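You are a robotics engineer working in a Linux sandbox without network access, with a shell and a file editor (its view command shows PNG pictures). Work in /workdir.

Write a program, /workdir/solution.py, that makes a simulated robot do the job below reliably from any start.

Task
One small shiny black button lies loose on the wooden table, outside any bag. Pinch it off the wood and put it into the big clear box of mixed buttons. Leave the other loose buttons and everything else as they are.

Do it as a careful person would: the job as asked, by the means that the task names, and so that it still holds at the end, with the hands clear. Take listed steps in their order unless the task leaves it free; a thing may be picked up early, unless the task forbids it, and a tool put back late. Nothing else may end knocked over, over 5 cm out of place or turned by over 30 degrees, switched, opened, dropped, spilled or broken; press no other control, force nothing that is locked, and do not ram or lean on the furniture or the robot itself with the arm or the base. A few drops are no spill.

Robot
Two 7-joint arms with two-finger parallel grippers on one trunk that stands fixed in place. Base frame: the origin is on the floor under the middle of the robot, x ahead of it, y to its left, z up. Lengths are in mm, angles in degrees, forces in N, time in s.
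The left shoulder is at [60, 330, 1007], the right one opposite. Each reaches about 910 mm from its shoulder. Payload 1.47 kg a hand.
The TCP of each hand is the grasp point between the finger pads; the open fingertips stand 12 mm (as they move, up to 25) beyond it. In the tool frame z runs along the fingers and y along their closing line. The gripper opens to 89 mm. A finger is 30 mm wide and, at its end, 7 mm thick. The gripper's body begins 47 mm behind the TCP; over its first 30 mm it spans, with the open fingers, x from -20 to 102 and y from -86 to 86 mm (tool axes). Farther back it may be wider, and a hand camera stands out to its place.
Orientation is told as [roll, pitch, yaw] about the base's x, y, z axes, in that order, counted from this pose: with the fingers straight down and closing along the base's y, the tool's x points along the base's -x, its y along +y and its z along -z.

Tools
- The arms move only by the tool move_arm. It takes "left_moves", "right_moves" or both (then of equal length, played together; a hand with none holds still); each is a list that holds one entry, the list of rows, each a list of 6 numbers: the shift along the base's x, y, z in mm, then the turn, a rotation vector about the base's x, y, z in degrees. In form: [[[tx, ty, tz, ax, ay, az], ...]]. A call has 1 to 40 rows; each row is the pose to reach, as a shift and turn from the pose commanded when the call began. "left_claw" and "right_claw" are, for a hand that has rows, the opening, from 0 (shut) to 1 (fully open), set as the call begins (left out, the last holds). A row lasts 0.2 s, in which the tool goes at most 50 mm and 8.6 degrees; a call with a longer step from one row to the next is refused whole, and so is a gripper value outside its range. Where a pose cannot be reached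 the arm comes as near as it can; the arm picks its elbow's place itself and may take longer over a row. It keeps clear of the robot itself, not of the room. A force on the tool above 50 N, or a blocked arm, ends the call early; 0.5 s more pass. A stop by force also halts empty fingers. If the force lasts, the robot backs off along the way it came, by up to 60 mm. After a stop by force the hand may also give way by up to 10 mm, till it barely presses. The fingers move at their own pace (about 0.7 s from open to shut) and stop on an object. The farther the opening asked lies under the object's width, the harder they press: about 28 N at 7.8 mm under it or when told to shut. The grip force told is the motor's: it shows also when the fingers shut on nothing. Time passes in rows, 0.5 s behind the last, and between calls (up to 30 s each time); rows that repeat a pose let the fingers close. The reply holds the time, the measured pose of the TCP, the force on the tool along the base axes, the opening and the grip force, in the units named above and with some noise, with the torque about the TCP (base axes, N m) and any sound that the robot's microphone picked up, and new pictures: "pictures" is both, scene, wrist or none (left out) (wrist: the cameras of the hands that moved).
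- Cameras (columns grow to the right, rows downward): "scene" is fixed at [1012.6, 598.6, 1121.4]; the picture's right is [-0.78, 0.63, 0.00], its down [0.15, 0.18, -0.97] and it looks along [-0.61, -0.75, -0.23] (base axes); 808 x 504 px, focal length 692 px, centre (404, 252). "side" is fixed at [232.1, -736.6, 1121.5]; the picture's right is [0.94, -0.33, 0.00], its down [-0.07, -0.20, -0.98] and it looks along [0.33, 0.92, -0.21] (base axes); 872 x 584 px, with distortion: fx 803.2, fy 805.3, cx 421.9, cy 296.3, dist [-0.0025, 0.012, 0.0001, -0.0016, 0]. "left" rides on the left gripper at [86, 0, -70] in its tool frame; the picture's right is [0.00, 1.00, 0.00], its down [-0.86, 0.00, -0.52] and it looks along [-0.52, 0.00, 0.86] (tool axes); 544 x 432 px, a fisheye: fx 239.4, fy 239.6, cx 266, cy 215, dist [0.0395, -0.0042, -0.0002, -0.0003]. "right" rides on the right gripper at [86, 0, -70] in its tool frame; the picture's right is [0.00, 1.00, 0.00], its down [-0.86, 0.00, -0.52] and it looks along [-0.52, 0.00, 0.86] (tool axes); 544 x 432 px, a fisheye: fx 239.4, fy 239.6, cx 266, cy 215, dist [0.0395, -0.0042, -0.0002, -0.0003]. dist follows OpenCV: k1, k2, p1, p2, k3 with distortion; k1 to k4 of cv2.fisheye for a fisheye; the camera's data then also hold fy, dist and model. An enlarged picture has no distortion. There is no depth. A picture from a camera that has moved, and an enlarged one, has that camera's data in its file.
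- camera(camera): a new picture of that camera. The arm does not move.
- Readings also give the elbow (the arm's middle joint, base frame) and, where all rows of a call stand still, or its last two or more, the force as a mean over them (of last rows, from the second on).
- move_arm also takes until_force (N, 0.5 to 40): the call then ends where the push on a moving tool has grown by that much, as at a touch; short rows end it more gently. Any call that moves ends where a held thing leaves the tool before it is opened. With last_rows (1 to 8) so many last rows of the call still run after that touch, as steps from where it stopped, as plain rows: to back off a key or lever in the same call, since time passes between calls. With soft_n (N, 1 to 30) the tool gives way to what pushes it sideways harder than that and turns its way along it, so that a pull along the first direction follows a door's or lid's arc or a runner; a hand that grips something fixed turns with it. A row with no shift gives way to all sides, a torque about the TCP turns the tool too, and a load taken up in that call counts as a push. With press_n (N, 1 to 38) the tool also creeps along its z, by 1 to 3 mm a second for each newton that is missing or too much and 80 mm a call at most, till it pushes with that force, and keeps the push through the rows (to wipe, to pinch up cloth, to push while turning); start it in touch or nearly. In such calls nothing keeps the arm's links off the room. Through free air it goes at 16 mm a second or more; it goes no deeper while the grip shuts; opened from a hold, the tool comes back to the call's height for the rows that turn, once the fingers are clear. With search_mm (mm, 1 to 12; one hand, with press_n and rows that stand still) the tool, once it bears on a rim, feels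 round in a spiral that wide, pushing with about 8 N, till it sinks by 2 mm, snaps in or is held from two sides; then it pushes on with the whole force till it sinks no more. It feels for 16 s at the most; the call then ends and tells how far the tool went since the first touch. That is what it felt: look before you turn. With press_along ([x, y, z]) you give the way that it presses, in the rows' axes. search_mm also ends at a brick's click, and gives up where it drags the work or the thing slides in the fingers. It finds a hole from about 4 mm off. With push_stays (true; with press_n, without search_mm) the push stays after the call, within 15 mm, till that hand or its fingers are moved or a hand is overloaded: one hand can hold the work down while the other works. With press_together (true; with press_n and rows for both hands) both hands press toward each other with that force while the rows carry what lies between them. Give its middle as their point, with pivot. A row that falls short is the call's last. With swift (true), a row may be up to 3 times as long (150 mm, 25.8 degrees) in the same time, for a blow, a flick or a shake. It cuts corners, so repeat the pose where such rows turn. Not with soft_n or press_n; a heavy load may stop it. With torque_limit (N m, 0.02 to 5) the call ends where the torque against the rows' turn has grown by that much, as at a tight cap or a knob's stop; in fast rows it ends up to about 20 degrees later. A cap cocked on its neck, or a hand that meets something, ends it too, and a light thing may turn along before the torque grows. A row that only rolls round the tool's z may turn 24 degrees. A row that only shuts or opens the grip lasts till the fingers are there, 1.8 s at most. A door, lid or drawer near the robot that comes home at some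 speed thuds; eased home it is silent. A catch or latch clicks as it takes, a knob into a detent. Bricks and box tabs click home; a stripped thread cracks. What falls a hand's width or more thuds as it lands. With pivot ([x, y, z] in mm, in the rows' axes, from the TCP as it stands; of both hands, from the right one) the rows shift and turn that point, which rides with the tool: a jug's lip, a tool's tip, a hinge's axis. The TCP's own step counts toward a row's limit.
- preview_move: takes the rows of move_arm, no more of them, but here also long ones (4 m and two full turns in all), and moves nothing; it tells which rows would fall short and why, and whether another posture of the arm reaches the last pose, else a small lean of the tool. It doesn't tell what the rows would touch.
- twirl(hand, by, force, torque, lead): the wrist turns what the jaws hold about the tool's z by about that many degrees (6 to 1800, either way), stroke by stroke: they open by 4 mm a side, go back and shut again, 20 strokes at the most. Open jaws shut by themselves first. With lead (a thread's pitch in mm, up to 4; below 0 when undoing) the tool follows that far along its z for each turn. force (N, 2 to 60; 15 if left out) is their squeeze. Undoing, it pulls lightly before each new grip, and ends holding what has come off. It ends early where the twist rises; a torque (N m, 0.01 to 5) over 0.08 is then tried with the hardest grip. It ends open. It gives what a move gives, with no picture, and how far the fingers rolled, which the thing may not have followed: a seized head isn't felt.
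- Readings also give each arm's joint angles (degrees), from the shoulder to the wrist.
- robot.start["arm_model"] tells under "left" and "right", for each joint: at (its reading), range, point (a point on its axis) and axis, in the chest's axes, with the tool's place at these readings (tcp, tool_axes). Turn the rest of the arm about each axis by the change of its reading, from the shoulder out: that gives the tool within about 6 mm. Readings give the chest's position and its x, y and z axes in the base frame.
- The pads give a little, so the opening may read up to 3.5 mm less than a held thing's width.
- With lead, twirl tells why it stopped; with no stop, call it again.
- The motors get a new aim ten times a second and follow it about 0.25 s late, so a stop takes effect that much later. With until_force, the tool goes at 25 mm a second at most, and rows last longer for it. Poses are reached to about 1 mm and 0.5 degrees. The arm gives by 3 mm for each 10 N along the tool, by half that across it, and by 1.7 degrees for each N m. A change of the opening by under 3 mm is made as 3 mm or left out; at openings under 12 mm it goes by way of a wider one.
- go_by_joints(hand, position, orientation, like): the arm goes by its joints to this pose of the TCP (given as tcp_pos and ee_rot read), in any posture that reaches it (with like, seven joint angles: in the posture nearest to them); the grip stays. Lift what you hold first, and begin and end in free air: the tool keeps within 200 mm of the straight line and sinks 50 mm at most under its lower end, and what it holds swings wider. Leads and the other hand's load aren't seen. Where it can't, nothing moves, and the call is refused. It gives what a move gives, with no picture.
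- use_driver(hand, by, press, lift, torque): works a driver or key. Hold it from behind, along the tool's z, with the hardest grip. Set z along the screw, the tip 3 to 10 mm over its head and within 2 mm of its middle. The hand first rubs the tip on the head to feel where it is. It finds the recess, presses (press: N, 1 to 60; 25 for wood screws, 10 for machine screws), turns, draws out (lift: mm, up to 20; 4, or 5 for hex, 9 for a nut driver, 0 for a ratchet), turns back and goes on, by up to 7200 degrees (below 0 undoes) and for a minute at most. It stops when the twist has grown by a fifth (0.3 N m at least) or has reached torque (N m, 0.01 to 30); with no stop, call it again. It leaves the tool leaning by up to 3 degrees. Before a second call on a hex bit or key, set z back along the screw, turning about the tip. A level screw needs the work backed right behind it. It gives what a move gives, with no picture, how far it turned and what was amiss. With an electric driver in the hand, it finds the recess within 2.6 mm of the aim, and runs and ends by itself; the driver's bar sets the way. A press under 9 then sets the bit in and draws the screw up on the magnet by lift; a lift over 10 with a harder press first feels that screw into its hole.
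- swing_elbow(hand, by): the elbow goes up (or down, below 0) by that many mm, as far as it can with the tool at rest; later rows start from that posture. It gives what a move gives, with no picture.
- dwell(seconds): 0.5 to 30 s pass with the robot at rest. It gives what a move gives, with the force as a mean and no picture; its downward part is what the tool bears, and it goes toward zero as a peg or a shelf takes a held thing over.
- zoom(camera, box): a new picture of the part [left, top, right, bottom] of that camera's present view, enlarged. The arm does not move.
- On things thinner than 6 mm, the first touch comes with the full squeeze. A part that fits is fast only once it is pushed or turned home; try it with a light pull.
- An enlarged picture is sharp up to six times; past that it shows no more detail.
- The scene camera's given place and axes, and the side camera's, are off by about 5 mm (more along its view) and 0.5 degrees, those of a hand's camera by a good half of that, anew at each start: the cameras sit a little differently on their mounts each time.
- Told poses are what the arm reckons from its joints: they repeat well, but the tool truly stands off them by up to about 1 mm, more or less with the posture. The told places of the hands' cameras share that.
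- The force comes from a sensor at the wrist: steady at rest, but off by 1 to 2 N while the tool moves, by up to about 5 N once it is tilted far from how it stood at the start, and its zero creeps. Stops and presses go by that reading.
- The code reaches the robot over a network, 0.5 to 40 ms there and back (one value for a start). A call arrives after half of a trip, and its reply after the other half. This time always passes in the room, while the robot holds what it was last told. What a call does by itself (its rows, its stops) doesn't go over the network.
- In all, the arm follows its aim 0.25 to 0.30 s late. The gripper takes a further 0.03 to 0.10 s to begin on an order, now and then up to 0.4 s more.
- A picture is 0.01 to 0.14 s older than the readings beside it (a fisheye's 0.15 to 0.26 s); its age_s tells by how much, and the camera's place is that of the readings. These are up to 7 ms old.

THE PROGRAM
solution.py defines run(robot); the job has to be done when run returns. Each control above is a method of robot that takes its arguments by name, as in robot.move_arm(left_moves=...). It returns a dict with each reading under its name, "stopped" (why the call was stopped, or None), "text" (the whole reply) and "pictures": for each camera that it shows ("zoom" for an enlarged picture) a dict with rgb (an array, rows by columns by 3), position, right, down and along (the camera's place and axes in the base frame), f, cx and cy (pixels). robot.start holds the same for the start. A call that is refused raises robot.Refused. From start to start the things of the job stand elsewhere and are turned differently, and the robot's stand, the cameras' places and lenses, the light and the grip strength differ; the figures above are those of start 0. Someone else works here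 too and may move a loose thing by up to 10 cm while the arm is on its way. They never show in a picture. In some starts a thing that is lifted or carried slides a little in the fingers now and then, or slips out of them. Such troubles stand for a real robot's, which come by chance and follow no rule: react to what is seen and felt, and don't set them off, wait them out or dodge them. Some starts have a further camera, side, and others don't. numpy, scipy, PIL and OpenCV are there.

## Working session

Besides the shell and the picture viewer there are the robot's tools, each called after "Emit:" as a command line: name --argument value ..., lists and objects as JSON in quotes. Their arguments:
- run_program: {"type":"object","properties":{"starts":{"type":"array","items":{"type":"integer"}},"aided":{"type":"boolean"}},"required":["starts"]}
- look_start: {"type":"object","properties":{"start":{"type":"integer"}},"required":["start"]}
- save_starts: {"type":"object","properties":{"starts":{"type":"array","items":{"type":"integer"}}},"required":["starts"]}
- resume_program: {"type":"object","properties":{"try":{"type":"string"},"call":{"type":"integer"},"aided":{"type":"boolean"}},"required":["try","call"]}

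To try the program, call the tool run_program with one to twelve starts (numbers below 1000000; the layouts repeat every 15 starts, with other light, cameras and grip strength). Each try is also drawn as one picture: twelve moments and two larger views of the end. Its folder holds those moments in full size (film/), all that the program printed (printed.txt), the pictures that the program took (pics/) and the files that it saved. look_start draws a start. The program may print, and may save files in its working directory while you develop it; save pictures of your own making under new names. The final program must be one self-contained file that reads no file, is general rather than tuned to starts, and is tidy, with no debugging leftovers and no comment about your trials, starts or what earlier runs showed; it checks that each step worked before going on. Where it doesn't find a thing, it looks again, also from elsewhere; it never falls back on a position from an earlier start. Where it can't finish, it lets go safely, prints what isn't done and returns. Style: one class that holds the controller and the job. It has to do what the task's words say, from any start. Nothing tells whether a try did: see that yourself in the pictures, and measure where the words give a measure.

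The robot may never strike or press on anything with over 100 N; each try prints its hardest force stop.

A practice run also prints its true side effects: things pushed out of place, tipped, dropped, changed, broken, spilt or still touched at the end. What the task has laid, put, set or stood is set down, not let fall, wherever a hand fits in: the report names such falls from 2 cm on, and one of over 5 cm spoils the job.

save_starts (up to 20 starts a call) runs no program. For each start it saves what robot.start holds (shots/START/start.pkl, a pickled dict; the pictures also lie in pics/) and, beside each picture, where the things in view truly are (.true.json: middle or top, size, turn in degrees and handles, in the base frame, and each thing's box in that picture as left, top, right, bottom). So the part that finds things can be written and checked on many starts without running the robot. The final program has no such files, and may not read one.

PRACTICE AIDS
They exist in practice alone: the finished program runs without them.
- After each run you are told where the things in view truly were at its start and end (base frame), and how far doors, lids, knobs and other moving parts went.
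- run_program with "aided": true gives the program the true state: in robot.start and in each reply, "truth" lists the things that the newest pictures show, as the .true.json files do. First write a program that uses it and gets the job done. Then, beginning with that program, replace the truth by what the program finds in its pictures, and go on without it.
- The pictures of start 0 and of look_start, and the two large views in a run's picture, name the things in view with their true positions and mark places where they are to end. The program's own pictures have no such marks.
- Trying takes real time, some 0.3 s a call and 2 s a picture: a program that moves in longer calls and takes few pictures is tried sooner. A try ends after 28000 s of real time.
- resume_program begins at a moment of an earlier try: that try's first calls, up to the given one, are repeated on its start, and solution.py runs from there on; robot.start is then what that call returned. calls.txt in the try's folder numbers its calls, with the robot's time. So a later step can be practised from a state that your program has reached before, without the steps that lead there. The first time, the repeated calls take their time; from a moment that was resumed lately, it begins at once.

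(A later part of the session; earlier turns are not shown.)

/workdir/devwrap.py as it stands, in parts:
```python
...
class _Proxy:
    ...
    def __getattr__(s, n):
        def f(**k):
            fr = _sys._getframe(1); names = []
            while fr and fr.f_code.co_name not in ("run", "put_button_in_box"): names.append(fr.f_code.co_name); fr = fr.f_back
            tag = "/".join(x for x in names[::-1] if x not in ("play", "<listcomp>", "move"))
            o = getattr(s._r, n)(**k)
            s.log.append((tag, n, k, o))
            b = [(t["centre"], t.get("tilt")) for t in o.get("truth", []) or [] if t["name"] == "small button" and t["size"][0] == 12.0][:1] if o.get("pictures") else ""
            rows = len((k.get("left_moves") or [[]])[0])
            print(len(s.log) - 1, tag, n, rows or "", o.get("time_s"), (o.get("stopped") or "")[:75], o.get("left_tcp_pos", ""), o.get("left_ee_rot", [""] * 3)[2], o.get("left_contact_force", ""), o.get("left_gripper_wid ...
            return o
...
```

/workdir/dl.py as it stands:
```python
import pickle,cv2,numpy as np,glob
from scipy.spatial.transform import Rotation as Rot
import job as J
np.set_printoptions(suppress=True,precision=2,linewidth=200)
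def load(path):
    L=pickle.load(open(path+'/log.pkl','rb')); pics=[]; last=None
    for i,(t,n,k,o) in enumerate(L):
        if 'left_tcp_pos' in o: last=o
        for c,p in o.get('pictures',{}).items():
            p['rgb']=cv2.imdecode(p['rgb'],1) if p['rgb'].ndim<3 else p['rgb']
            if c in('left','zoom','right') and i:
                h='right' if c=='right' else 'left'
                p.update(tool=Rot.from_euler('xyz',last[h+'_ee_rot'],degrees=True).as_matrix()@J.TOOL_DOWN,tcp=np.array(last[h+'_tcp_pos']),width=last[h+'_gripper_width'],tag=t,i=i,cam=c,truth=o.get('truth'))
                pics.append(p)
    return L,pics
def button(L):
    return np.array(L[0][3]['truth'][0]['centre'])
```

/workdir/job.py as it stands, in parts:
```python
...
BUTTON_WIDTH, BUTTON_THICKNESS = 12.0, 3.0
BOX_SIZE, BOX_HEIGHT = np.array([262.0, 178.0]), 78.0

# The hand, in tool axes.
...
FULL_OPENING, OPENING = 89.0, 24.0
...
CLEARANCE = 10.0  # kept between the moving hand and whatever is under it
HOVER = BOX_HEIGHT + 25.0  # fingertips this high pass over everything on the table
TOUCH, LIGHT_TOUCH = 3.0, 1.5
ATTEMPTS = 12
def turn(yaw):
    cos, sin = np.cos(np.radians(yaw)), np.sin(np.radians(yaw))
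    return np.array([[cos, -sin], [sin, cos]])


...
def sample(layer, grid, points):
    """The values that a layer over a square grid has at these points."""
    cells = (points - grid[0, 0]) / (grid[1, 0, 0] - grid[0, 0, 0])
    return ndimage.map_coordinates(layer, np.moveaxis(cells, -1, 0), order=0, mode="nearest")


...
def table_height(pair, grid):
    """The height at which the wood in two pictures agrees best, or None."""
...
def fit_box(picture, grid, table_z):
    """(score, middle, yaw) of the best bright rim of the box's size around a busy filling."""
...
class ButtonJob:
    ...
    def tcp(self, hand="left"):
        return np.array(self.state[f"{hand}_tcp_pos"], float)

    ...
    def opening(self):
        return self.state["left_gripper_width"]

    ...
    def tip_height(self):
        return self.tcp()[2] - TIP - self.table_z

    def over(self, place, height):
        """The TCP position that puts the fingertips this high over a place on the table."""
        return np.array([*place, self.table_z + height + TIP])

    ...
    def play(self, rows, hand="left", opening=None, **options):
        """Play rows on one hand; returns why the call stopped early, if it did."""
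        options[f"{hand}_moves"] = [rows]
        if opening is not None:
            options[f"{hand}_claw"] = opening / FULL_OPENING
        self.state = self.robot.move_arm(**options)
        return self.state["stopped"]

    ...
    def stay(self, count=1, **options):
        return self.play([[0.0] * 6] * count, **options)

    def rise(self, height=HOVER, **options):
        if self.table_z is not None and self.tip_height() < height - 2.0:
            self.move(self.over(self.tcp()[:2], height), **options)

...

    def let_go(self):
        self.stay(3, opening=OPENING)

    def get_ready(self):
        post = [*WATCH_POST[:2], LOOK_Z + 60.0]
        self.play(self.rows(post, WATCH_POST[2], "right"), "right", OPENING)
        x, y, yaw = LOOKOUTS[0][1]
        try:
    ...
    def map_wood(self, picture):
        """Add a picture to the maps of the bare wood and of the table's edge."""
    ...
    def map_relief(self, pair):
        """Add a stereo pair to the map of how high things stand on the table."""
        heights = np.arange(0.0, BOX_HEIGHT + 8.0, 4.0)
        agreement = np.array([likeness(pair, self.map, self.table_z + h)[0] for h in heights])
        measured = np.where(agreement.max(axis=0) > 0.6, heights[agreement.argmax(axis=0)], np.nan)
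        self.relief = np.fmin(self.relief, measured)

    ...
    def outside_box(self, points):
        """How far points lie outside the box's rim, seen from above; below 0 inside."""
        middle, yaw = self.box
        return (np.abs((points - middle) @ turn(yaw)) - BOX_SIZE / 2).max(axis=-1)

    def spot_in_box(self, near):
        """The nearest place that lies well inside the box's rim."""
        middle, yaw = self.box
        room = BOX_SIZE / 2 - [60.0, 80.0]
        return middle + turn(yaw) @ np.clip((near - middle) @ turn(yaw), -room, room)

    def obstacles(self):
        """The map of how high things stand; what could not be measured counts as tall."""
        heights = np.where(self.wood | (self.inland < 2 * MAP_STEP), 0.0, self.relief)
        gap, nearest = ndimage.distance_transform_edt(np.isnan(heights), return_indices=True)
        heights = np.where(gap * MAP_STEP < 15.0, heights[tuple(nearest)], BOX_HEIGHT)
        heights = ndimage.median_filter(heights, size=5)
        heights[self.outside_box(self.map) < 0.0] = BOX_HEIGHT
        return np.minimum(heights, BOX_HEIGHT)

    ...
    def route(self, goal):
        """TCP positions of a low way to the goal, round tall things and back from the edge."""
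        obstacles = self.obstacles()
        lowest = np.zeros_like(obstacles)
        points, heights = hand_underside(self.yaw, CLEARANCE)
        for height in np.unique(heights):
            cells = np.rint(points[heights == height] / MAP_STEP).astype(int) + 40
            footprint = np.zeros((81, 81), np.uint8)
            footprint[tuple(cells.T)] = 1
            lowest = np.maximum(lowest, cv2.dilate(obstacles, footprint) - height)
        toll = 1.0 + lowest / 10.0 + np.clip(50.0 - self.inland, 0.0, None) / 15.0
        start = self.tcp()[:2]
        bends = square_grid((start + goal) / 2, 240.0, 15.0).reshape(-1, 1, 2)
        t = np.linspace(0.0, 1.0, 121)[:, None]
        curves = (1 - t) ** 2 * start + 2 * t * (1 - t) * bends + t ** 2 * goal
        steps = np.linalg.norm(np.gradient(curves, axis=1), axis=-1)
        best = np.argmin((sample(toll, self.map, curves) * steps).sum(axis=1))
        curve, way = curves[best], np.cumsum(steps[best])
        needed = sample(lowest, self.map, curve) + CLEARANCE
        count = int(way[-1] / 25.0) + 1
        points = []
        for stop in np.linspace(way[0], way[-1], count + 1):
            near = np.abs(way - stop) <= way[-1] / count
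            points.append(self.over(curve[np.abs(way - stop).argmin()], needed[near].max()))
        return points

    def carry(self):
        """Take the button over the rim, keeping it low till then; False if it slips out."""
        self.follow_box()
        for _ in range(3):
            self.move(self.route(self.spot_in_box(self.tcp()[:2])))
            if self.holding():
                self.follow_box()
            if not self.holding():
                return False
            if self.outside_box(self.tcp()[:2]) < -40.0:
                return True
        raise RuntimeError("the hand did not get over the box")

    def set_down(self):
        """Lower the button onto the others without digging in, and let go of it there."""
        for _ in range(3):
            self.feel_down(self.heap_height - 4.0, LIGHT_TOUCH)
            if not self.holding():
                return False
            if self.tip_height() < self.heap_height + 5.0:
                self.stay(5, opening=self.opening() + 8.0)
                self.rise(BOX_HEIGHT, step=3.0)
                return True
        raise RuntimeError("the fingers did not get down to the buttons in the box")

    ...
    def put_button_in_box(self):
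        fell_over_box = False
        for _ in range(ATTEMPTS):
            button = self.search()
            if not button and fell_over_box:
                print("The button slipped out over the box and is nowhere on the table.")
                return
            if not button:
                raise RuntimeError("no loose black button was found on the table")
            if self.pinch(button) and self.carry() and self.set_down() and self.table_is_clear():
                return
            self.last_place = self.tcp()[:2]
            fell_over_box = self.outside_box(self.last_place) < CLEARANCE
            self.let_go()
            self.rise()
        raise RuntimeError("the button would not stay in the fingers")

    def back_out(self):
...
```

Emit:
run_program --starts '[11,16,18,20,23,24,26,27]' --aided true

```text
start 11: the program ran to its end; ended at 74 s after 50 calls; force stops 0; side effects: none; picture: runs/013_start11/film.png
truly, at the start (base frame, mm): small button middle [455.0, 189.0, 741.0], turned 50.0 degrees; button box middle [722.0, -70.0, 779.0], turned -44.0 degrees; baseball cap middle [577.0, 317.0, 768.0]; zip bag middle [581.0, 124.0, 740.0]; large button middle [625.0, 71.0, 742.0], turned 12.0 degrees; large button middle [608.0, 44.0, 742.0], turned 52.0 degrees; large button middle [652.0, 87.0, 742.0], turned -28.0 degrees; small button middle [692.0, 109.0, 741.0], turned 79.0 degrees
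truly, at the end (base frame, mm): small button middle [670.0, -19.0, 786.0], turned 47.0 degrees; button box middle [722.0, -70.0, 779.0], turned -44.0 degrees; baseball cap middle [577.0, 317.0, 768.0]; zip bag middle [581.0, 124.0, 740.0]; large button middle [625.0, 71.0, 742.0], turned 12.0 degrees; large button middle [652.0, 87.0, 742.0], turned -28.0 degrees; large button middle [608.0, 44.0, 742.0], turned 52.0 degrees; small button middle [692.0, 109.0, 741.0], turned 79.0 degrees; zip bag middle [720.0, 133.0, 741.0]; zip bag middle [752.0, 209.0, 741.0]; zip bag middle [752.0, 191.0, 740.0]; zip bag middle [776.0, 124.0, 743.0]; zip bag middle [783.0, 235.0, 742.0]; large button middle [778.0, 40.0, 742.0], turned 110.0 degrees; bag of large cream buttons middle [822.0, 84.0, 753.0], turned -45.0 degrees; bag of a few white buttons middle [802.0, 285.0, 743.0], turned -45.0 degrees
Done: the black button is in the box.
pinch:ok carry:ok set_down:ok table_is_clear:ok

start 16: the program ran to its end; ended at 70 s after 51 calls; force stops 0; side effects: none; picture: runs/013_start16/film.png
truly, at the start (base frame, mm): small button middle [395.0, 206.0, 741.0], turned 1.0 degrees; button box middle [652.0, -71.0, 779.0], turned -44.0 degrees; large button middle [538.0, 43.0, 742.0], turned 52.0 degrees; baseball cap middle [507.0, 316.0, 768.0]; zip bag middle [511.0, 124.0, 740.0]; large button middle [554.0, 71.0, 742.0], turned 12.0 degrees; large button middle [581.0, 87.0, 742.0], turned -28.0 degrees
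truly, at the end (base frame, mm): small button middle [601.0, -26.0, 784.0], turned -59.0 degrees; button box middle [652.0, -71.0, 779.0], turned -44.0 degrees; baseball cap middle [507.0, 316.0, 768.0]; zip bag middle [511.0, 124.0, 740.0]; large button middle [581.0, 87.0, 742.0], turned -28.0 degrees; small button middle [621.0, 108.0, 741.0], turned 79.0 degrees; zip bag middle [649.0, 133.0, 741.0]; large button middle [554.0, 71.0, 742.0], turned 12.0 degrees; zip bag middle [681.0, 209.0, 741.0]; zip bag middle [681.0, 191.0, 740.0]; large button middle [538.0, 43.0, 742.0], turned 52.0 degrees; zip bag middle [705.0, 124.0, 743.0]; zip bag middle [713.0, 235.0, 742.0]; bag of large cream buttons middle [751.0, 83.0, 753.0], turned -45.0 degrees; bag of a few white buttons middle [732.0, 285.0, 743.0], turned -45.0 degrees; large button middle [708.0, 39.0, 742.0], turned 110.0 degrees
Done: the black button is in the box.
pinch:ok carry:ok set_down:ok table_is_clear:ok

start 18: the program ran to its end; ended at 72 s after 50 calls; force stops 0; side effects: none; picture: runs/013_start18/film.png
truly, at the start (base frame, mm): small button middle [439.0, 176.0, 741.0], turned 110.0 degrees; button box middle [687.0, -35.0, 779.0], turned -44.0 degrees; baseball cap middle [542.0, 352.0, 768.0]; zip bag middle [546.0, 160.0, 740.0]; large button middle [590.0, 107.0, 742.0], turned 12.0 degrees; large button middle [573.0, 79.0, 742.0], turned 52.0 degrees; large button middle [616.0, 122.0, 742.0], turned -28.0 degrees; small button middle [656.0, 144.0, 741.0], turned 79.0 degrees; zip bag middle [685.0, 169.0, 741.0]; zip bag middle [716.0, 244.0, 741.0]; zip bag middle [716.0, 227.0, 740.0]; zip bag middle [741.0, 159.0, 743.0]; zip bag middle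 [748.0, 271.0, 742.0]
truly, at the end (base frame, mm): small button middle [622.0, 13.0, 780.0], turned 109.0 degrees; button box middle [687.0, -35.0, 779.0], turned -44.0 degrees; zip bag middle [546.0, 160.0, 740.0]; large button middle [590.0, 107.0, 742.0], turned 12.0 degrees; large button middle [616.0, 122.0, 742.0], turned -28.0 degrees; baseball cap middle [542.0, 352.0, 768.0]; large button middle [573.0, 79.0, 742.0], turned 52.0 degrees; small button middle [656.0, 144.0, 741.0], turned 79.0 degrees; zip bag middle [685.0, 169.0, 741.0]; zip bag middle [716.0, 227.0, 740.0]; zip bag middle [716.0, 244.0, 741.0]; zip bag middle [741.0, 159.0, 743.0]; zip bag middle [748.0, 271.0, 742.0]; large button middle [743.0, 75.0, 742.0], turned 110.0 degrees; bag of large cream buttons middle [787.0, 119.0, 753.0], turned -45.0 degrees; bag of blue buttons middle [804.0, 152.0, 746.0], turned -45.0 degrees
Done: the black button is in the box.
pinch:ok carry:ok set_down:ok table_is_clear:ok

start 20: the program ran to its end; ended at 69 s after 47 calls; force stops 0; side effects: none; picture: runs/013_start20/film.png
truly, at the start (base frame, mm): small button middle [415.0, 275.0, 741.0], turned 134.0 degrees; button box middle [722.0, 0.0, 779.0], turned -44.0 degrees; baseball cap middle [578.0, 387.0, 768.0]; zip bag middle [581.0, 195.0, 740.0]; large button middle [608.0, 114.0, 742.0], turned 52.0 degrees; large button middle [625.0, 142.0, 742.0], turned 12.0 degrees; large button middle [652.0, 157.0, 742.0], turned -28.0 degrees
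truly, at the end (base frame, mm): small button middle [651.0, 45.0, 773.0], turned 166.0 degrees; button box middle [722.0, 0.0, 779.0], turned -44.0 degrees; zip bag middle [581.0, 195.0, 740.0]; large button middle [625.0, 142.0, 742.0], turned 12.0 degrees; large button middle [608.0, 114.0, 742.0], turned 52.0 degrees; large button middle [652.0, 157.0, 742.0], turned -28.0 degrees; small button middle [692.0, 179.0, 741.0], turned 79.0 degrees; baseball cap middle [578.0, 387.0, 768.0]; zip bag middle [720.0, 204.0, 741.0]; zip bag middle [752.0, 262.0, 740.0]; zip bag middle [776.0, 194.0, 743.0]; zip bag middle [752.0, 279.0, 741.0]; large button middle [778.0, 110.0, 742.0], turned 110.0 degrees; bag of large cream buttons middle [822.0, 154.0, 753.0], turned -45.0 degrees; zip bag middle [784.0, 306.0, 742.0]; bag of blue buttons middle [839.0, 187.0, 746.0], turned -45.0 degrees
Done: the black button is in the box.
pinch:ok carry:ok set_down:ok table_is_clear:ok

start 23: the program ran to its end; ended at 78 s after 116 calls; force stops 0; side effects: none; picture: runs/013_start23/film.png
truly, at the start (base frame, mm): small button middle [450.0, 275.0, 741.0], turned -94.0 degrees; button box middle [722.0, 0.0, 779.0], turned -44.0 degrees; baseball cap middle [577.0, 387.0, 768.0]; zip bag middle [581.0, 195.0, 740.0]; large button middle [608.0, 114.0, 742.0], turned 52.0 degrees; large button middle [625.0, 142.0, 742.0], turned 12.0 degrees
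truly, at the end (base frame, mm): small button middle [667.0, 61.0, 777.0], turned -161.0 degrees; button box middle [722.0, 0.0, 779.0], turned -44.0 degrees; large button middle [608.0, 114.0, 742.0], turned 52.0 degrees; large button middle [625.0, 142.0, 742.0], turned 12.0 degrees; zip bag middle [581.0, 195.0, 740.0]; large button middle [652.0, 158.0, 742.0], turned -28.0 degrees; small button middle [692.0, 179.0, 741.0], turned 79.0 degrees; large button middle [778.0, 110.0, 742.0], turned 110.0 degrees; zip bag middle [720.0, 204.0, 741.0]
The button slipped out over the box and is nowhere on the table.
Done: the black button is in the box.
pinch:ok carry:ok set_down:NO(h=51 w=0.0 out=-59 heap=56.0)

start 24: the program ran to its end; ended at 70 s after 45 calls; force stops 0; side effects: none; picture: runs/013_start24/film.png
truly, at the start (base frame, mm): small button middle [421.0, 159.0, 741.0], turned 60.0 degrees; button box middle [722.0, -71.0, 779.0], turned -44.0 degrees; baseball cap middle [578.0, 316.0, 768.0]; zip bag middle [581.0, 124.0, 740.0]; large button middle [625.0, 71.0, 742.0], turned 12.0 degrees; large button middle [608.0, 43.0, 742.0], turned 52.0 degrees; large button middle [652.0, 87.0, 742.0], turned -28.0 degrees; small button middle [692.0, 108.0, 741.0], turned 79.0 degrees; zip bag middle [720.0, 133.0, 741.0]; zip bag middle [752.0, 209.0, 741.0]; zip bag middle [752.0, 191.0, 740.0]
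truly, at the end (base frame, mm): small button middle [650.0, -31.0, 784.0], turned -118.0 degrees; button box middle [722.0, -71.0, 779.0], turned -44.0 degrees; baseball cap middle [578.0, 316.0, 768.0]; zip bag middle [581.0, 124.0, 740.0]; large button middle [625.0, 71.0, 742.0], turned 12.0 degrees; large button middle [652.0, 87.0, 742.0], turned -28.0 degrees; large button middle [608.0, 43.0, 742.0], turned 52.0 degrees; small button middle [692.0, 108.0, 741.0], turned 79.0 degrees; zip bag middle [720.0, 133.0, 741.0]; zip bag middle [752.0, 209.0, 741.0]; zip bag middle [752.0, 191.0, 740.0]; zip bag middle [776.0, 124.0, 743.0]; zip bag middle [784.0, 235.0, 742.0]; large button middle [778.0, 39.0, 742.0], turned 110.0 degrees; bag of large cream buttons middle [822.0, 83.0, 753.0], turned -45.0 degrees; bag of a few white buttons middle [803.0, 285.0, 743.0], turned -45.0 degrees
Done: the black button is in the box.
pinch:ok carry:ok set_down:ok table_is_clear:ok

start 26: the program ran to its end; ended at 68 s after 114 calls; force stops 0; side effects: small button was let fall 5 cm into its place; picture: runs/013_start26/film.png
truly, at the start (base frame, mm): small button middle [455.0, 189.0, 741.0], turned 50.0 degrees; button box middle [722.0, -70.0, 779.0], turned -44.0 degrees; baseball cap middle [577.0, 317.0, 768.0]; large button middle [608.0, 44.0, 742.0], turned 52.0 degrees; zip bag middle [581.0, 124.0, 740.0]; large button middle [625.0, 71.0, 742.0], turned 12.0 degrees
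truly, at the end (base frame, mm): small button middle [644.0, 7.0, 749.0], turned 57.0 degrees; button box middle [722.0, -70.0, 779.0], turned -44.0 degrees; large button middle [608.0, 44.0, 742.0], turned 52.0 degrees; large button middle [625.0, 71.0, 742.0], turned 12.0 degrees; zip bag middle [581.0, 124.0, 740.0]; large button middle [652.0, 87.0, 742.0], turned -28.0 degrees; small button middle [692.0, 109.0, 741.0], turned 79.0 degrees; zip bag middle [720.0, 133.0, 741.0]; large button middle [778.0, 40.0, 742.0], turned 110.0 degrees; baseball cap middle [577.0, 317.0, 768.0]; zip bag middle [776.0, 124.0, 743.0]; bag of large cream buttons middle [822.0, 84.0, 753.0], turned -45.0 degrees; zip bag middle [752.0, 191.0, 740.0]; zip bag middle [752.0, 209.0, 741.0]
The button slipped out over the box and is nowhere on the table.
Done: the black button is in the box.
pinch:ok carry:NO(h=87 w=0.0 out=-48 heap=52.0)

start 27: the program ran to its end; ended at 68 s after 113 calls; force stops 0; side effects: small button was let fall 3 cm into its place; picture: runs/013_start27/film.png
truly, at the start (base frame, mm): small button middle [538.0, 53.0, 741.0], turned -79.0 degrees; button box middle [722.0, -70.0, 779.0], turned -44.0 degrees; large button middle [608.0, 44.0, 742.0], turned 52.0 degrees; baseball cap middle [577.0, 317.0, 768.0]
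truly, at the end (base frame, mm): small button middle [642.0, -34.0, 787.0], turned 176.0 degrees; button box middle [722.0, -70.0, 779.0], turned -44.0 degrees; large button middle [608.0, 44.0, 742.0], turned 52.0 degrees; large button middle [625.0, 71.0, 742.0], turned 12.0 degrees; zip bag middle [581.0, 124.0, 740.0]; large button middle [652.0, 87.0, 742.0], turned -28.0 degrees; small button middle [692.0, 109.0, 741.0], turned 79.0 degrees; zip bag middle [720.0, 133.0, 741.0]; large button middle [778.0, 40.0, 742.0], turned 110.0 degrees; baseball cap middle [577.0, 317.0, 768.0]; zip bag middle [776.0, 124.0, 743.0]; bag of large cream buttons middle [822.0, 84.0, 753.0], turned -45.0 degrees; zip bag middle [752.0, 191.0, 740.0]; zip bag middle [752.0, 209.0, 741.0]
The button slipped out over the box and is nowhere on the table.
Done: the black button is in the box.
pinch:ok carry:NO(h=87 w=0.0 out=-60 heap=52.0)
```

```bash
cd /workdir && for r in 013_start26 013_start27 013_start23; do echo == $r; grep -A12 "w/pinch/stay move_arm 4" runs/$r/log.txt | cut -c1-420; done; python - <<'E'
from dl import *
for r in ('013_start26','013_start27','013_start23'):
    L=pickle.load(open('runs/'+r+'/log.pkl','rb'))
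    for t,n,k,o in L:
        if n=='move_arm' and (t=='w/carry' or 'set_down' in t): print(r,t,o['text'][:700].replace('\n',' | ')); print(np.array(k['left_moves'][0])[:,:3].round().tolist())
E
```

```text
== 013_start26
24 w/pinch/stay move_arm 4 31.5  [453.0, 188.2, 764.9] 45.2 [-0.7, 0.4, 3.2] 12.1 27.8 
   >> pinch True h=-0 w=12.1 out=240 heap=52.0
25 w/carry/follow_box/look dwell  32.5  [453.0, 188.2, 764.9] 45.2 [-0.6, 0.3, 3.1] 12.1 28.2 
26 w/carry/follow_box/look camera  None       [([454.0, 189.0, 741.0], 0)]
   >> fit_box (np.float32(0.75224876), array([719., -71.]), -44) 
   >> route [[453.0, 188.0, 775.0], [471.0, 171.0, 775.0], [485.0, 157.0, 775.0], [502.0, 140.0, 775.0], [520.0, 122.0, 775.0], [535.0, 108.0, 775.0], [552.0, 92.0, 775.0], [569.0, 75.0, 808.0], [585.0, 59.0, 815.0], [602.0, 43.0, 853.0], [619.0, 27.0, 853.0], [636.0, 11.0, 853.0], [652.0, -5.0, 853.0], [669.0, -20.0, 853.0]] 
27 w/carry move_arm 14 36.9 stopped in row 14 (left hand): the held thing left the tool; the commanded  [660.8, -11.1, 852.1] 44.8 [-0.2, -0.3, 0.3] 0.0 22.4 
   >> carry False h=87 w=0.0 out=-48 heap=52.0
28 let_go/stay move_arm 3 38.2  [660.6, -11.2, 852.0] 44.8 [-0.1, -0.3, 0.2] 24.0 0.0 
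29 rise move_arm 1 39.1  [661.0, -11.3, 868.3] 44.8 [-0.7, 0.3, 0.8] 24.0 0.0 
30 search/sightings/look dwell  40.1  [660.9, -11.4, 868.1] 44.8 [-0.3, -0.3, 0.2] 24.0 0.1 
31 search/sightings/look camera  None       [([643.0, 7.0, 755.0], 78)]
32 search/sightings/scan/w/buttons_on_table/enlarge zoom  None       [([643.0, 7.0, 754.0], 79)]
== 013_start27
24 w/pinch/stay move_arm 4 31.7  [539.2, 56.2, 765.8] 45.0 [-0.7, 0.4, 4.8] 12.0 27.9 
   >> pinch True h=0 w=12.0 out=85 heap=52.0
25 w/carry/follow_box/look dwell  32.7  [539.3, 56.2, 765.8] 45.0 [-0.5, 0.1, 4.7] 12.0 27.3 
26 w/carry/follow_box/look camera  None       [([537.0, 54.0, 742.0], 2)]
   >> fit_box (np.float32(0.56021184), array([719., -68.]), -44) 
   >> route [[539.0, 56.0, 776.0], [561.0, 58.0, 816.0], [582.0, 50.0, 837.0], [600.0, 38.0, 854.0], [617.0, 22.0, 854.0], [631.0, 7.0, 854.0], [645.0, -10.0, 854.0], [659.0, -28.0, 854.0]] 
27 w/carry move_arm 9 36.3  [659.2, -27.7, 852.7] 45.0 [0.4, -0.1, 0.4] 0.0 23.1 
   >> carry False h=87 w=0.0 out=-60 heap=52.0
28 let_go/stay move_arm 3 38.4  [659.1, -27.9, 851.8] 45.0 [0.1, -0.2, 0.1] 23.9 0.0 
29 rise move_arm 1 39.3  [658.3, -28.4, 868.1] 45.1 [0.4, 0.0, 0.3] 23.9 0.1 
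30 search/sightings/look dwell  40.3  [658.2, -28.3, 867.7] 45.1 [0.2, -0.1, 0.2] 23.9 0.2 
31 search/sightings/look camera  None       [([642.0, -34.0, 788.0], 127)]
32 search/sightings/scan/w/buttons_on_table/enlarge zoom  None       [([642.0, -34.0, 788.0], 127)]
== 013_start23
26 w/pinch/stay move_arm 4 33.4  [450.4, 273.9, 765.2] 45.0 [-0.1, -0.1, 3.0] 12.2 28.3 
   >> pinch True h=-0 w=12.2 out=254 heap=56.0
27 w/carry/follow_box/look dwell  34.4  [450.4, 273.9, 765.2] 45.0 [0.2, 0.0, 3.2] 12.2 28.4 
28 w/carry/follow_box/look camera  None       [([451.0, 275.0, 741.0], 0)]
   >> fit_box (np.float32(0.74950296), array([728.,  -5.]), -44) 
   >> route [[450.0, 274.0, 775.0], [466.0, 258.0, 775.0], [483.0, 239.0, 775.0], [500.0, 221.0, 775.0], [517.0, 204.0, 775.0], [534.0, 185.0, 775.0], [549.0, 170.0, 775.0], [567.0, 151.0, 808.0], [584.0, 134.0, 815.0], [602.0, 117.0, 853.0], [619.0, 100.0, 853.0], [636.0, 85.0, 853.0], [655.0, 68.0, 853.0], [674.0, 54.0, 853.0]] 
29 w/carry move_arm 15 39.2  [674.0, 52.6, 852.8] 44.9 [-0.3, -0.3, 0.1] 12.2 27.8 
30 w/carry/follow_box/look dwell  40.2  [673.5, 53.5, 852.6] 45.0 [0.1, 0.0, 0.0] 12.2 28.2 
31 w/carry/follow_box/look camera  None       [([674.0, 54.0, 828.0], 0)]
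   >> fit_box (np.float32(0.6958645), array([728.,  -5.]), -44) 
   >> carry True h=87 w=12.2 out=-60 heap=56.0
32 w/set_down/feel_down move_arm 9 43.7  [673.3, 53.7, 816.5] 45.0 [-0.3, -0.1, 0.5] 0.0 21.7 
   >> set_down False h=51 w=0.0 out=-59 heap=56.0
013_start26 w/carry time_s: 36.9 | left_tcp_pos: [660.8, -11.1, 852.1] | left_ee_rot: [0.4, 0.1, 44.8] | left_contact_force: [-0.2, -0.3, 0.3] | left_wrist_torque: [0.04, -0.05, 0.0] | left_gripper_width: 0.0 | left_gripper_force: 22.4 | left_joint angles: [26.4, 54.0, 6.2, 55.1, -5.3, 71.5, -103.4] | left_elbow: [297.0, 205.8, 1137.0] | right_tcp_pos: [619.7, -350.1, 1099.9] | right_ee_rot: [0.0, 0.0, 5.0] | right_contact_force: [-0.1, 0.0, 0.0] | right_wrist_torque: [-0.01, -0.02, -0.01] | right_gripper_width: 23.5 | right_gripper_force: 0.1 | right_joint angles: [134.0, -61.9, -69.5, 66.5, -69.4, 118.1, -154.1] | right_elbow: [269.0, -476.2, 1161.0] | left joints allow a turn about the tool's z of: [80.0, -300.0] | chest position: [-0.1, 0.0, 
[[0.0, 0.0, 10.0], [18.0, -18.0, 10.0], [32.0, -32.0, 10.0], [49.0, -48.0, 10.0], [67.0, -66.0, 10.0], [82.0, -80.0, 10.0], [99.0, -96.0, 10.0], [116.0, -113.0, 43.0], [132.0, -129.0, 50.0], [149.0, -145.0, 88.0], [166.0, -161.0, 88.0], [183.0, -178.0, 88.0], [199.0, -193.0, 88.0], [216.0, -209.0, 88.0]]
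013_start27 w/carry time_s: 36.3 | left_tcp_pos: [659.2, -27.7, 852.7] | left_ee_rot: [0.2, 0.2, 45.0] | left_contact_force: [0.4, -0.1, 0.4] | left_wrist_torque: [-0.02, 0.05, -0.01] | left_gripper_width: 0.0 | left_gripper_force: 23.1 | left_joint angles: [28.5, 56.2, 4.9, 50.9, -4.1, 73.2, -102.5] | left_elbow: [298.0, 196.0, 1126.0] | right_tcp_pos: [619.6, -350.2, 1099.8] | right_ee_rot: [0.0, 0.1, 5.1] | right_contact_force: [-0.1, 0.1, -0.1] | right_wrist_torque: [-0.02, -0.02, 0.0] | right_gripper_width: 23.7 | right_gripper_force: 0.1 | right_joint angles: [132.6, -58.3, -74.3, 66.8, -64.3, 114.8, -155.5] | right_elbow: [261.1, -474.0, 1172.9] | left joints allow a turn about the tool's z of: [80.0, -290.0] | chest position: [-0.1, -0.2,
[[0.0, 0.0, 10.0], [11.0, 1.0, 30.0], [22.0, 2.0, 50.0], [42.0, -6.0, 71.0], [60.0, -18.0, 88.0], [77.0, -34.0, 88.0], [92.0, -50.0, 88.0], [106.0, -67.0, 88.0], [119.0, -84.0, 88.0]]
013_start23 w/carry time_s: 39.2 | left_tcp_pos: [674.0, 52.6, 852.8] | left_ee_rot: [0.0, 0.0, 44.9] | left_contact_force: [-0.3, -0.3, 0.1] | left_wrist_torque: [0.02, -0.06, 0.0] | left_gripper_width: 12.2 | left_gripper_force: 27.8 | left_joint angles: [21.8, 48.0, 4.2, 65.5, -3.3, 66.7, -109.2] | left_elbow: [292.9, 233.0, 1163.9] | right_tcp_pos: [619.6, -349.8, 1099.7] | right_ee_rot: [-0.2, 0.0, 5.2] | right_contact_force: [-0.1, -0.1, -0.2] | right_wrist_torque: [0.01, -0.01, 0.0] | right_gripper_width: 23.6 | right_gripper_force: 0.0 | right_joint angles: [133.2, -59.9, -72.1, 66.8, -66.8, 116.3, -154.9] | right_elbow: [264.0, -475.0, 1168.1] | left joints allow a turn about the tool's z of: [70.0, -310.0] | chest position: [-0.1, 0.1, 
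[[0.0, 0.0, 10.0], [15.0, -16.0, 10.0], [33.0, -35.0, 10.0], [50.0, -53.0, 10.0], [66.0, -70.0, 10.0], [84.0, -89.0, 10.0], [99.0, -104.0, 10.0], [117.0, -123.0, 43.0], [134.0, -140.0, 50.0], [143.0, -148.0, 69.0], [151.0, -157.0, 88.0], [169.0, -174.0, 88.0], [185.0, -189.0, 88.0], [204.0, -206.0, 88.0], [224.0, -220.0, 88.0]]
013_start23 w/set_down/feel_down time_s: 43.7 | left_tcp_pos: [673.3, 53.7, 816.5] | left_ee_rot: [0.0, 0.1, 45.0] | left_contact_force: [-0.3, -0.1, 0.5] | left_wrist_torque: [0.02, -0.06, 0.01] | left_gripper_width: 0.0 | left_gripper_force: 21.7 | left_joint angles: [21.6, 50.0, 4.3, 67.9, -3.7, 62.2, -109.0] | left_elbow: [299.0, 231.1, 1154.9] | right_tcp_pos: [619.6, -349.9, 1099.7] | right_ee_rot: [-0.1, 0.0, 5.2] | right_contact_force: [-0.1, -0.1, -0.3] | right_wrist_torque: [0.02, -0.01, 0.01] | right_gripper_width: 23.6 | right_gripper_force: 0.1 | right_joint angles: [133.2, -59.9, -72.1, 66.8, -66.7, 116.3, -154.9] | right_elbow: [264.0, -475.0, 1168.1] | left joints allow a turn about the tool's z of: [80.0, -310.0] | chest position: [-0.1, 0.1,
[[0.0, 0.0, -4.0], [0.0, 0.0, -8.0], [0.0, 0.0, -12.0], [0.0, 0.0, -16.0], [0.0, 0.0, -20.0], [0.0, 0.0, -24.0], [0.0, 0.0, -27.0], [0.0, 0.0, -31.0], [0.0, 0.0, -35.0]]
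```

```bash
cd /workdir && grep -l "carry False" runs/*/log.txt; for f in runs/00[7-9]*/log.txt runs/01*/log.txt; do echo "$f $(grep -h 'w/carry move_arm\|carry move_arm' $f | cut -d' ' -f4-16 | cut -c1-110 | tr '\n' '|')"; done
```

```text
runs/010_start4/log.txt
runs/013_start26/log.txt
runs/013_start27/log.txt
runs/007_start1/log.txt 
runs/007_start4/log.txt 
runs/007_start7/log.txt 
runs/007_start8/log.txt 
runs/008_start10/log.txt 23.4 None [662.1, 37.0, 856.0] [0.1, -0.1, 44.8] [0.1, 0.0, 0.1] 12.0 16.6|
runs/008_start12/log.txt 23.6 None [661.4, -32.1, 855.5] [0.0, 0.0, 45.1] [0.2, -0.2, 0.1] 12.1 16.7|
runs/008_start13/log.txt 23.8 None [625.7, -68.4, 855.0] [0.0, 0.1, 45.4] [-0.1, 0.0, 0.0] 12.0 19.3|
runs/008_start14/log.txt 25.2 None [661.0, -32.1, 855.8] [-0.2, 0.0, 44.9] [0.1, -0.1, 0.8] 12.2 17.5|
runs/008_start19/log.txt 20.5 stopped in row 3 (left hand): the held thing left the tool;|
runs/008_start21/log.txt 28.1 None [626.9, 3.2, 856.2] [0.1, 0.1, 45.2] [-0.1, -0.2, 0.1] 12.1 4.2|
runs/008_start7/log.txt 22.9 stopped in row 7 (left hand): the held thing left the tool;|
runs/008_start9/log.txt 21.1 None [661.1, -32.7, 854.8] [-0.1, 0.2, 44.8] [-0.4, 0.2, 0.2] 12.1 18.7|
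runs/009_start0/log.txt 13 33.2  [611.2, -16.7, 852.6] 55.0 [0.1, 0.6, -0.4] 12.1 27.8 |
runs/009_start6/log.txt 12 49.7  [642.1, 25.5, 851.0] -10.2 [-0.2, -0.2, 0.3] 11.9 27.8 |
runs/010_start1/log.txt 14 35.1  [608.7, -7.9, 851.8] 45.0 [-0.2, 0.0, 0.4] 12.1 28.2 |
runs/010_start19/log.txt 14 40.1  [654.7, 6.1, 851.0] 45.2 [-0.1, 0.1, -0.3] 12.0 27.9 |
runs/010_start4/log.txt 14 37.8 stopped in row 14 (left hand): the held thing left the|
runs/010_start7/log.txt 16 36.2  [658.5, -38.0, 852.9] 45.1 [-0.3, -0.2, 0.3] 12.2 27.6 |
runs/011_start10/log.txt 15 42.1  [658.1, 50.6, 852.9] 45.0 [-0.2, 0.1, -0.2] 12.0 27.8 |
runs/011_start19/log.txt 14 42.2  [671.1, -12.1, 852.5] 44.9 [0.0, 0.2, -0.1] 12.0 27.9 |
runs/011_start22/log.txt 17 41.5  [665.9, -23.9, 851.8] 45.0 [0.4, 0.0, 0.7] 11.9 28.0 |
runs/011_start25/log.txt 15 42.4  [666.2, 43.0, 851.8] 45.1 [-0.1, 0.2, -0.2] 12.2 28.1 |
runs/011_start28/log.txt 15 39.5  [629.1, -54.0, 852.1] 45.1 [-0.4, -0.3, 0.1] 12.2 21.1 |
runs/011_start9/log.txt 14 40.2  [656.7, -21.4, 851.9] 45.2 [-0.2, 0.3, 0.0] 12.1 24.5 |
runs/012_start11/log.txt 14 59.7  [669.7, -18.5, 852.9] 45.1 [0.0, 0.0, 0.4] 12.0 28.2 |
runs/012_start15/log.txt 12 40.9  [610.5, -23.5, 852.1] 44.8 [-0.2, 0.0, -0.2] 12.1 27.6 |
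runs/012_start16/log.txt 14 40.5  [601.9, -14.8, 852.8] 45.1 [-0.1, -0.5, 0.6] 11.8 27.6 |
runs/012_start17/log.txt 9 34.8  [658.9, -26.6, 851.4] 45.0 [0.0, 0.2, -0.1] 12.2 27.6 |
runs/012_start18/log.txt 12 56.5  [622.5, 13.8, 851.3] 45.0 [0.3, 0.0, -0.2] 11.9 19.7 |
runs/012_start22/log.txt 17 47.5  [659.2, -38.0, 850.4] 44.9 [0.4, 0.1, -0.2] 11.9 27.7 |
runs/013_start11/log.txt 14 44.2  [670.1, -19.4, 852.2] 45.0 [0.4, -0.3, 0.3] 12.0 28.1 |
runs/013_start16/log.txt 14 40.1  [602.0, -14.9, 852.0] 45.1 [-0.1, -0.2, 0.7] 11.8 27.5 |
runs/013_start18/log.txt 12 43.4  [625.4, 14.5, 852.5] 44.9 [-0.1, -0.1, 0.1] 11.9 20.5 |
runs/013_start20/log.txt 16 39.7  [664.1, 41.8, 852.8] 45.0 [0.0, 0.0, 0.0] 12.0 27.5 |
runs/013_start23/log.txt 15 39.2  [674.0, 52.6, 852.8] 44.9 [-0.3, -0.3, 0.1] 12.2 27.8 |
runs/013_start24/log.txt 14 39.7  [660.9, -23.4, 852.3] 45.2 [-0.2, 0.1, 0.0] 11.9 28.0 |
runs/013_start26/log.txt 14 36.9 stopped in row 14 (left hand): the held thing left the|
runs/013_start27/log.txt 9 36.3  [659.2, -27.7, 852.7] 45.0 [0.4, -0.1, 0.4] 0.0 23.1 |
```

```bash
cd /workdir && python - <<'E'
import pickle
L=pickle.load(open('/workdir/runs/012_start22/log.pkl','rb'))
print([t for t in L[0][3]['truth'] if t['name'] in('button box','baseball cap')])
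s=open('job.py').read()
s=s.replace('''BOX_SIZE, BOX_HEIGHT = np.array([262.0, 178.0]), 78.0
''','''BOX_SIZE, BOX_HEIGHT, RIM_WIDTH = np.array([262.0, 178.0]), 78.0, 10.0
''')
s=s.replace('''HOVER = BOX_HEIGHT + 25.0  # fingertips this high pass over everything on the table
''','''CROSSING = BOX_HEIGHT + 7.0  # height of the fingertips as they carry the button over the rim
HOVER = BOX_HEIGHT + 25.0  # fingertips this high pass well over everything on the table
''')
s=s.replace('''        heights[self.outside_box(self.map) < 0.0] = BOX_HEIGHT
''','''        outside = self.outside_box(self.map)
        heights[outside < 0.0] = BOX_HEIGHT
        heights[outside < -RIM_WIDTH] = self.heap_height
''')
a=s.index("        needed = sample(lowest"); b=s.index("    def carry(self)")
s=s[:a]+'''        needed = np.minimum(sample(lowest, self.map, curve) + CLEARANCE, CROSSING)
        stops, stride = np.linspace(way[0], way[-1], int(way[-1] / 22.0) + 2, retstep=True)
        # The arm lags behind its aim, so it starts to climb a whole stride early.
        heights = [needed[(way > stop - stride / 2) & (way < stop + stride)].max() for stop in stops]
        return [self.over(curve[np.abs(way - stop).argmin()], height)
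                for stop, height in zip(stops, heights)]

'''+s[b:]
s=s.replace('''    def let_go(self):
        self.stay(3, opening=OPENING)
''','''    def let_go(self):
        """Open the fingers a little and draw them out, gently at first."""
        self.stay(5, opening=OPENING)
        if self.table_z is not None:
            self.rise(min(self.tip_height() + 24.0, HOVER), step=3.0)
            self.rise()
''')
s=s.replace('''                self.stay(5, opening=self.opening() + 8.0)
                self.rise(BOX_HEIGHT, step=3.0)
                return True
''','''                self.let_go()
                return True
''')
s=s.replace('''            self.let_go()
            self.rise()
        raise''','''            self.let_go()
        raise''').replace('''        self.let_go()
        self.rise()

    def run''','''        self.let_go()

    def run''')
s=s.replace('"""Take the button over the rim, keeping it low till then; False if it slips out."""','"""Take the button over the rim, as low as is safe all the way; False if it slips out."""')
open('job.py','w').write(s)
E
cat > t15.py <<'E'
from dl import *
import sys,types
for r in sorted(glob.glob(sys.argv[1])):
    L,P=load(r)
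    j=J.ButtonJob(types.SimpleNamespace(start=L[0][3]))
    F=[p for p in P if p['cam']=='left'][:2]; j.table_z=J.table_height(F,j.map)
    for p in F: j.map_wood(p)
    j.map_relief(F)
    j.box=max((J.fit_box(p,j.map,j.table_z) for p in F+[p for p in P if p['cam']=='right'][:1]),key=lambda f:f[0])[1:]
    j.heap_height=54.; j.table_z=740
    j.state=[o for t,n,k,o in L if t=='w/pinch/stay'][-1]; j.yaw=j.state['left_ee_rot'][2]
    pts=np.array(j.route(j.spot_in_box(j.tcp()[:2])))
    box=np.array([t for t in L[0][3]['truth'] if t['name']=='button box'][0]['centre'])
    err=(j.box[0]-box[:2])@J.turn(-44)
    j.box=(box[:2],-44)
    print(r[5:],err.round(),[(int(j.outside_box(p[:2])),int(p[2]-765.3)) for p in pts][-9:])
E
python t15.py 'runs/013*'
```

```text
[{'name': 'button box', 'centre': [722.0, -70.0, 779.0], 'size': [262.0, 178.0, 78.0], 'yaw': -44.0, 'tilt': 0, 'foot_top_z': [740.0, 818.0]}, {'name': 'baseball cap', 'centre': [577.0, 317.0, 768.0], 'corners': [[693.0, 376.0, 750.0], [621.0, 464.0, 745.0], [428.0, 288.0, 740.0], [520.0, 191.0, 748.0]], 'top_z': 812.0}]
013_start11 [-1.  1.] [(112, 10), (92, 16), (71, 50), (48, 85), (28, 85), (5, 85), (-15, 85), (-37, 85), (-58, 64)]
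013_start16 [-4. -3.] [(116, 10), (95, 10), (73, 50), (50, 71), (30, 85), (8, 85), (-13, 85), (-36, 85), (-56, 64)]
013_start18 [-7.  2.] [(112, 10), (92, 43), (71, 50), (50, 85), (29, 85), (8, 85), (-12, 85), (-32, 85), (-52, 64)]
013_start20 [ 1. -1.] [(111, 10), (87, 10), (66, 50), (44, 85), (25, 85), (1, 85), (-18, 85), (-39, 85), (-61, 64)]
013_start23 [-1. -4.] [(108, 10), (88, 43), (67, 50), (44, 85), (24, 85), (3, 85), (-17, 85), (-37, 85), (-59, 64)]
013_start24 [-4.  0.] [(108, 10), (88, 43), (66, 50), (48, 85), (28, 85), (7, 85), (-14, 85), (-36, 85), (-55, 64)]
013_start26 [-2. -7.] [(111, 10), (91, 16), (70, 50), (49, 71), (28, 85), (6, 85), (-14, 85), (-37, 85), (-58, 64)]
013_start27 [-4. -5.] [(88, 10), (80, 43), (62, 50), (42, 85), (22, 85), (3, 85), (-15, 85), (-37, 85), (-56, 64)]
```

```bash
cd /workdir && python -c "import job" && cat job.py devwrap.py > solution.py; awk 'length>100' job.py
```

```text
        heights = [needed[(way > stop - stride / 2) & (way < stop + stride)].max() for stop in stops]
```

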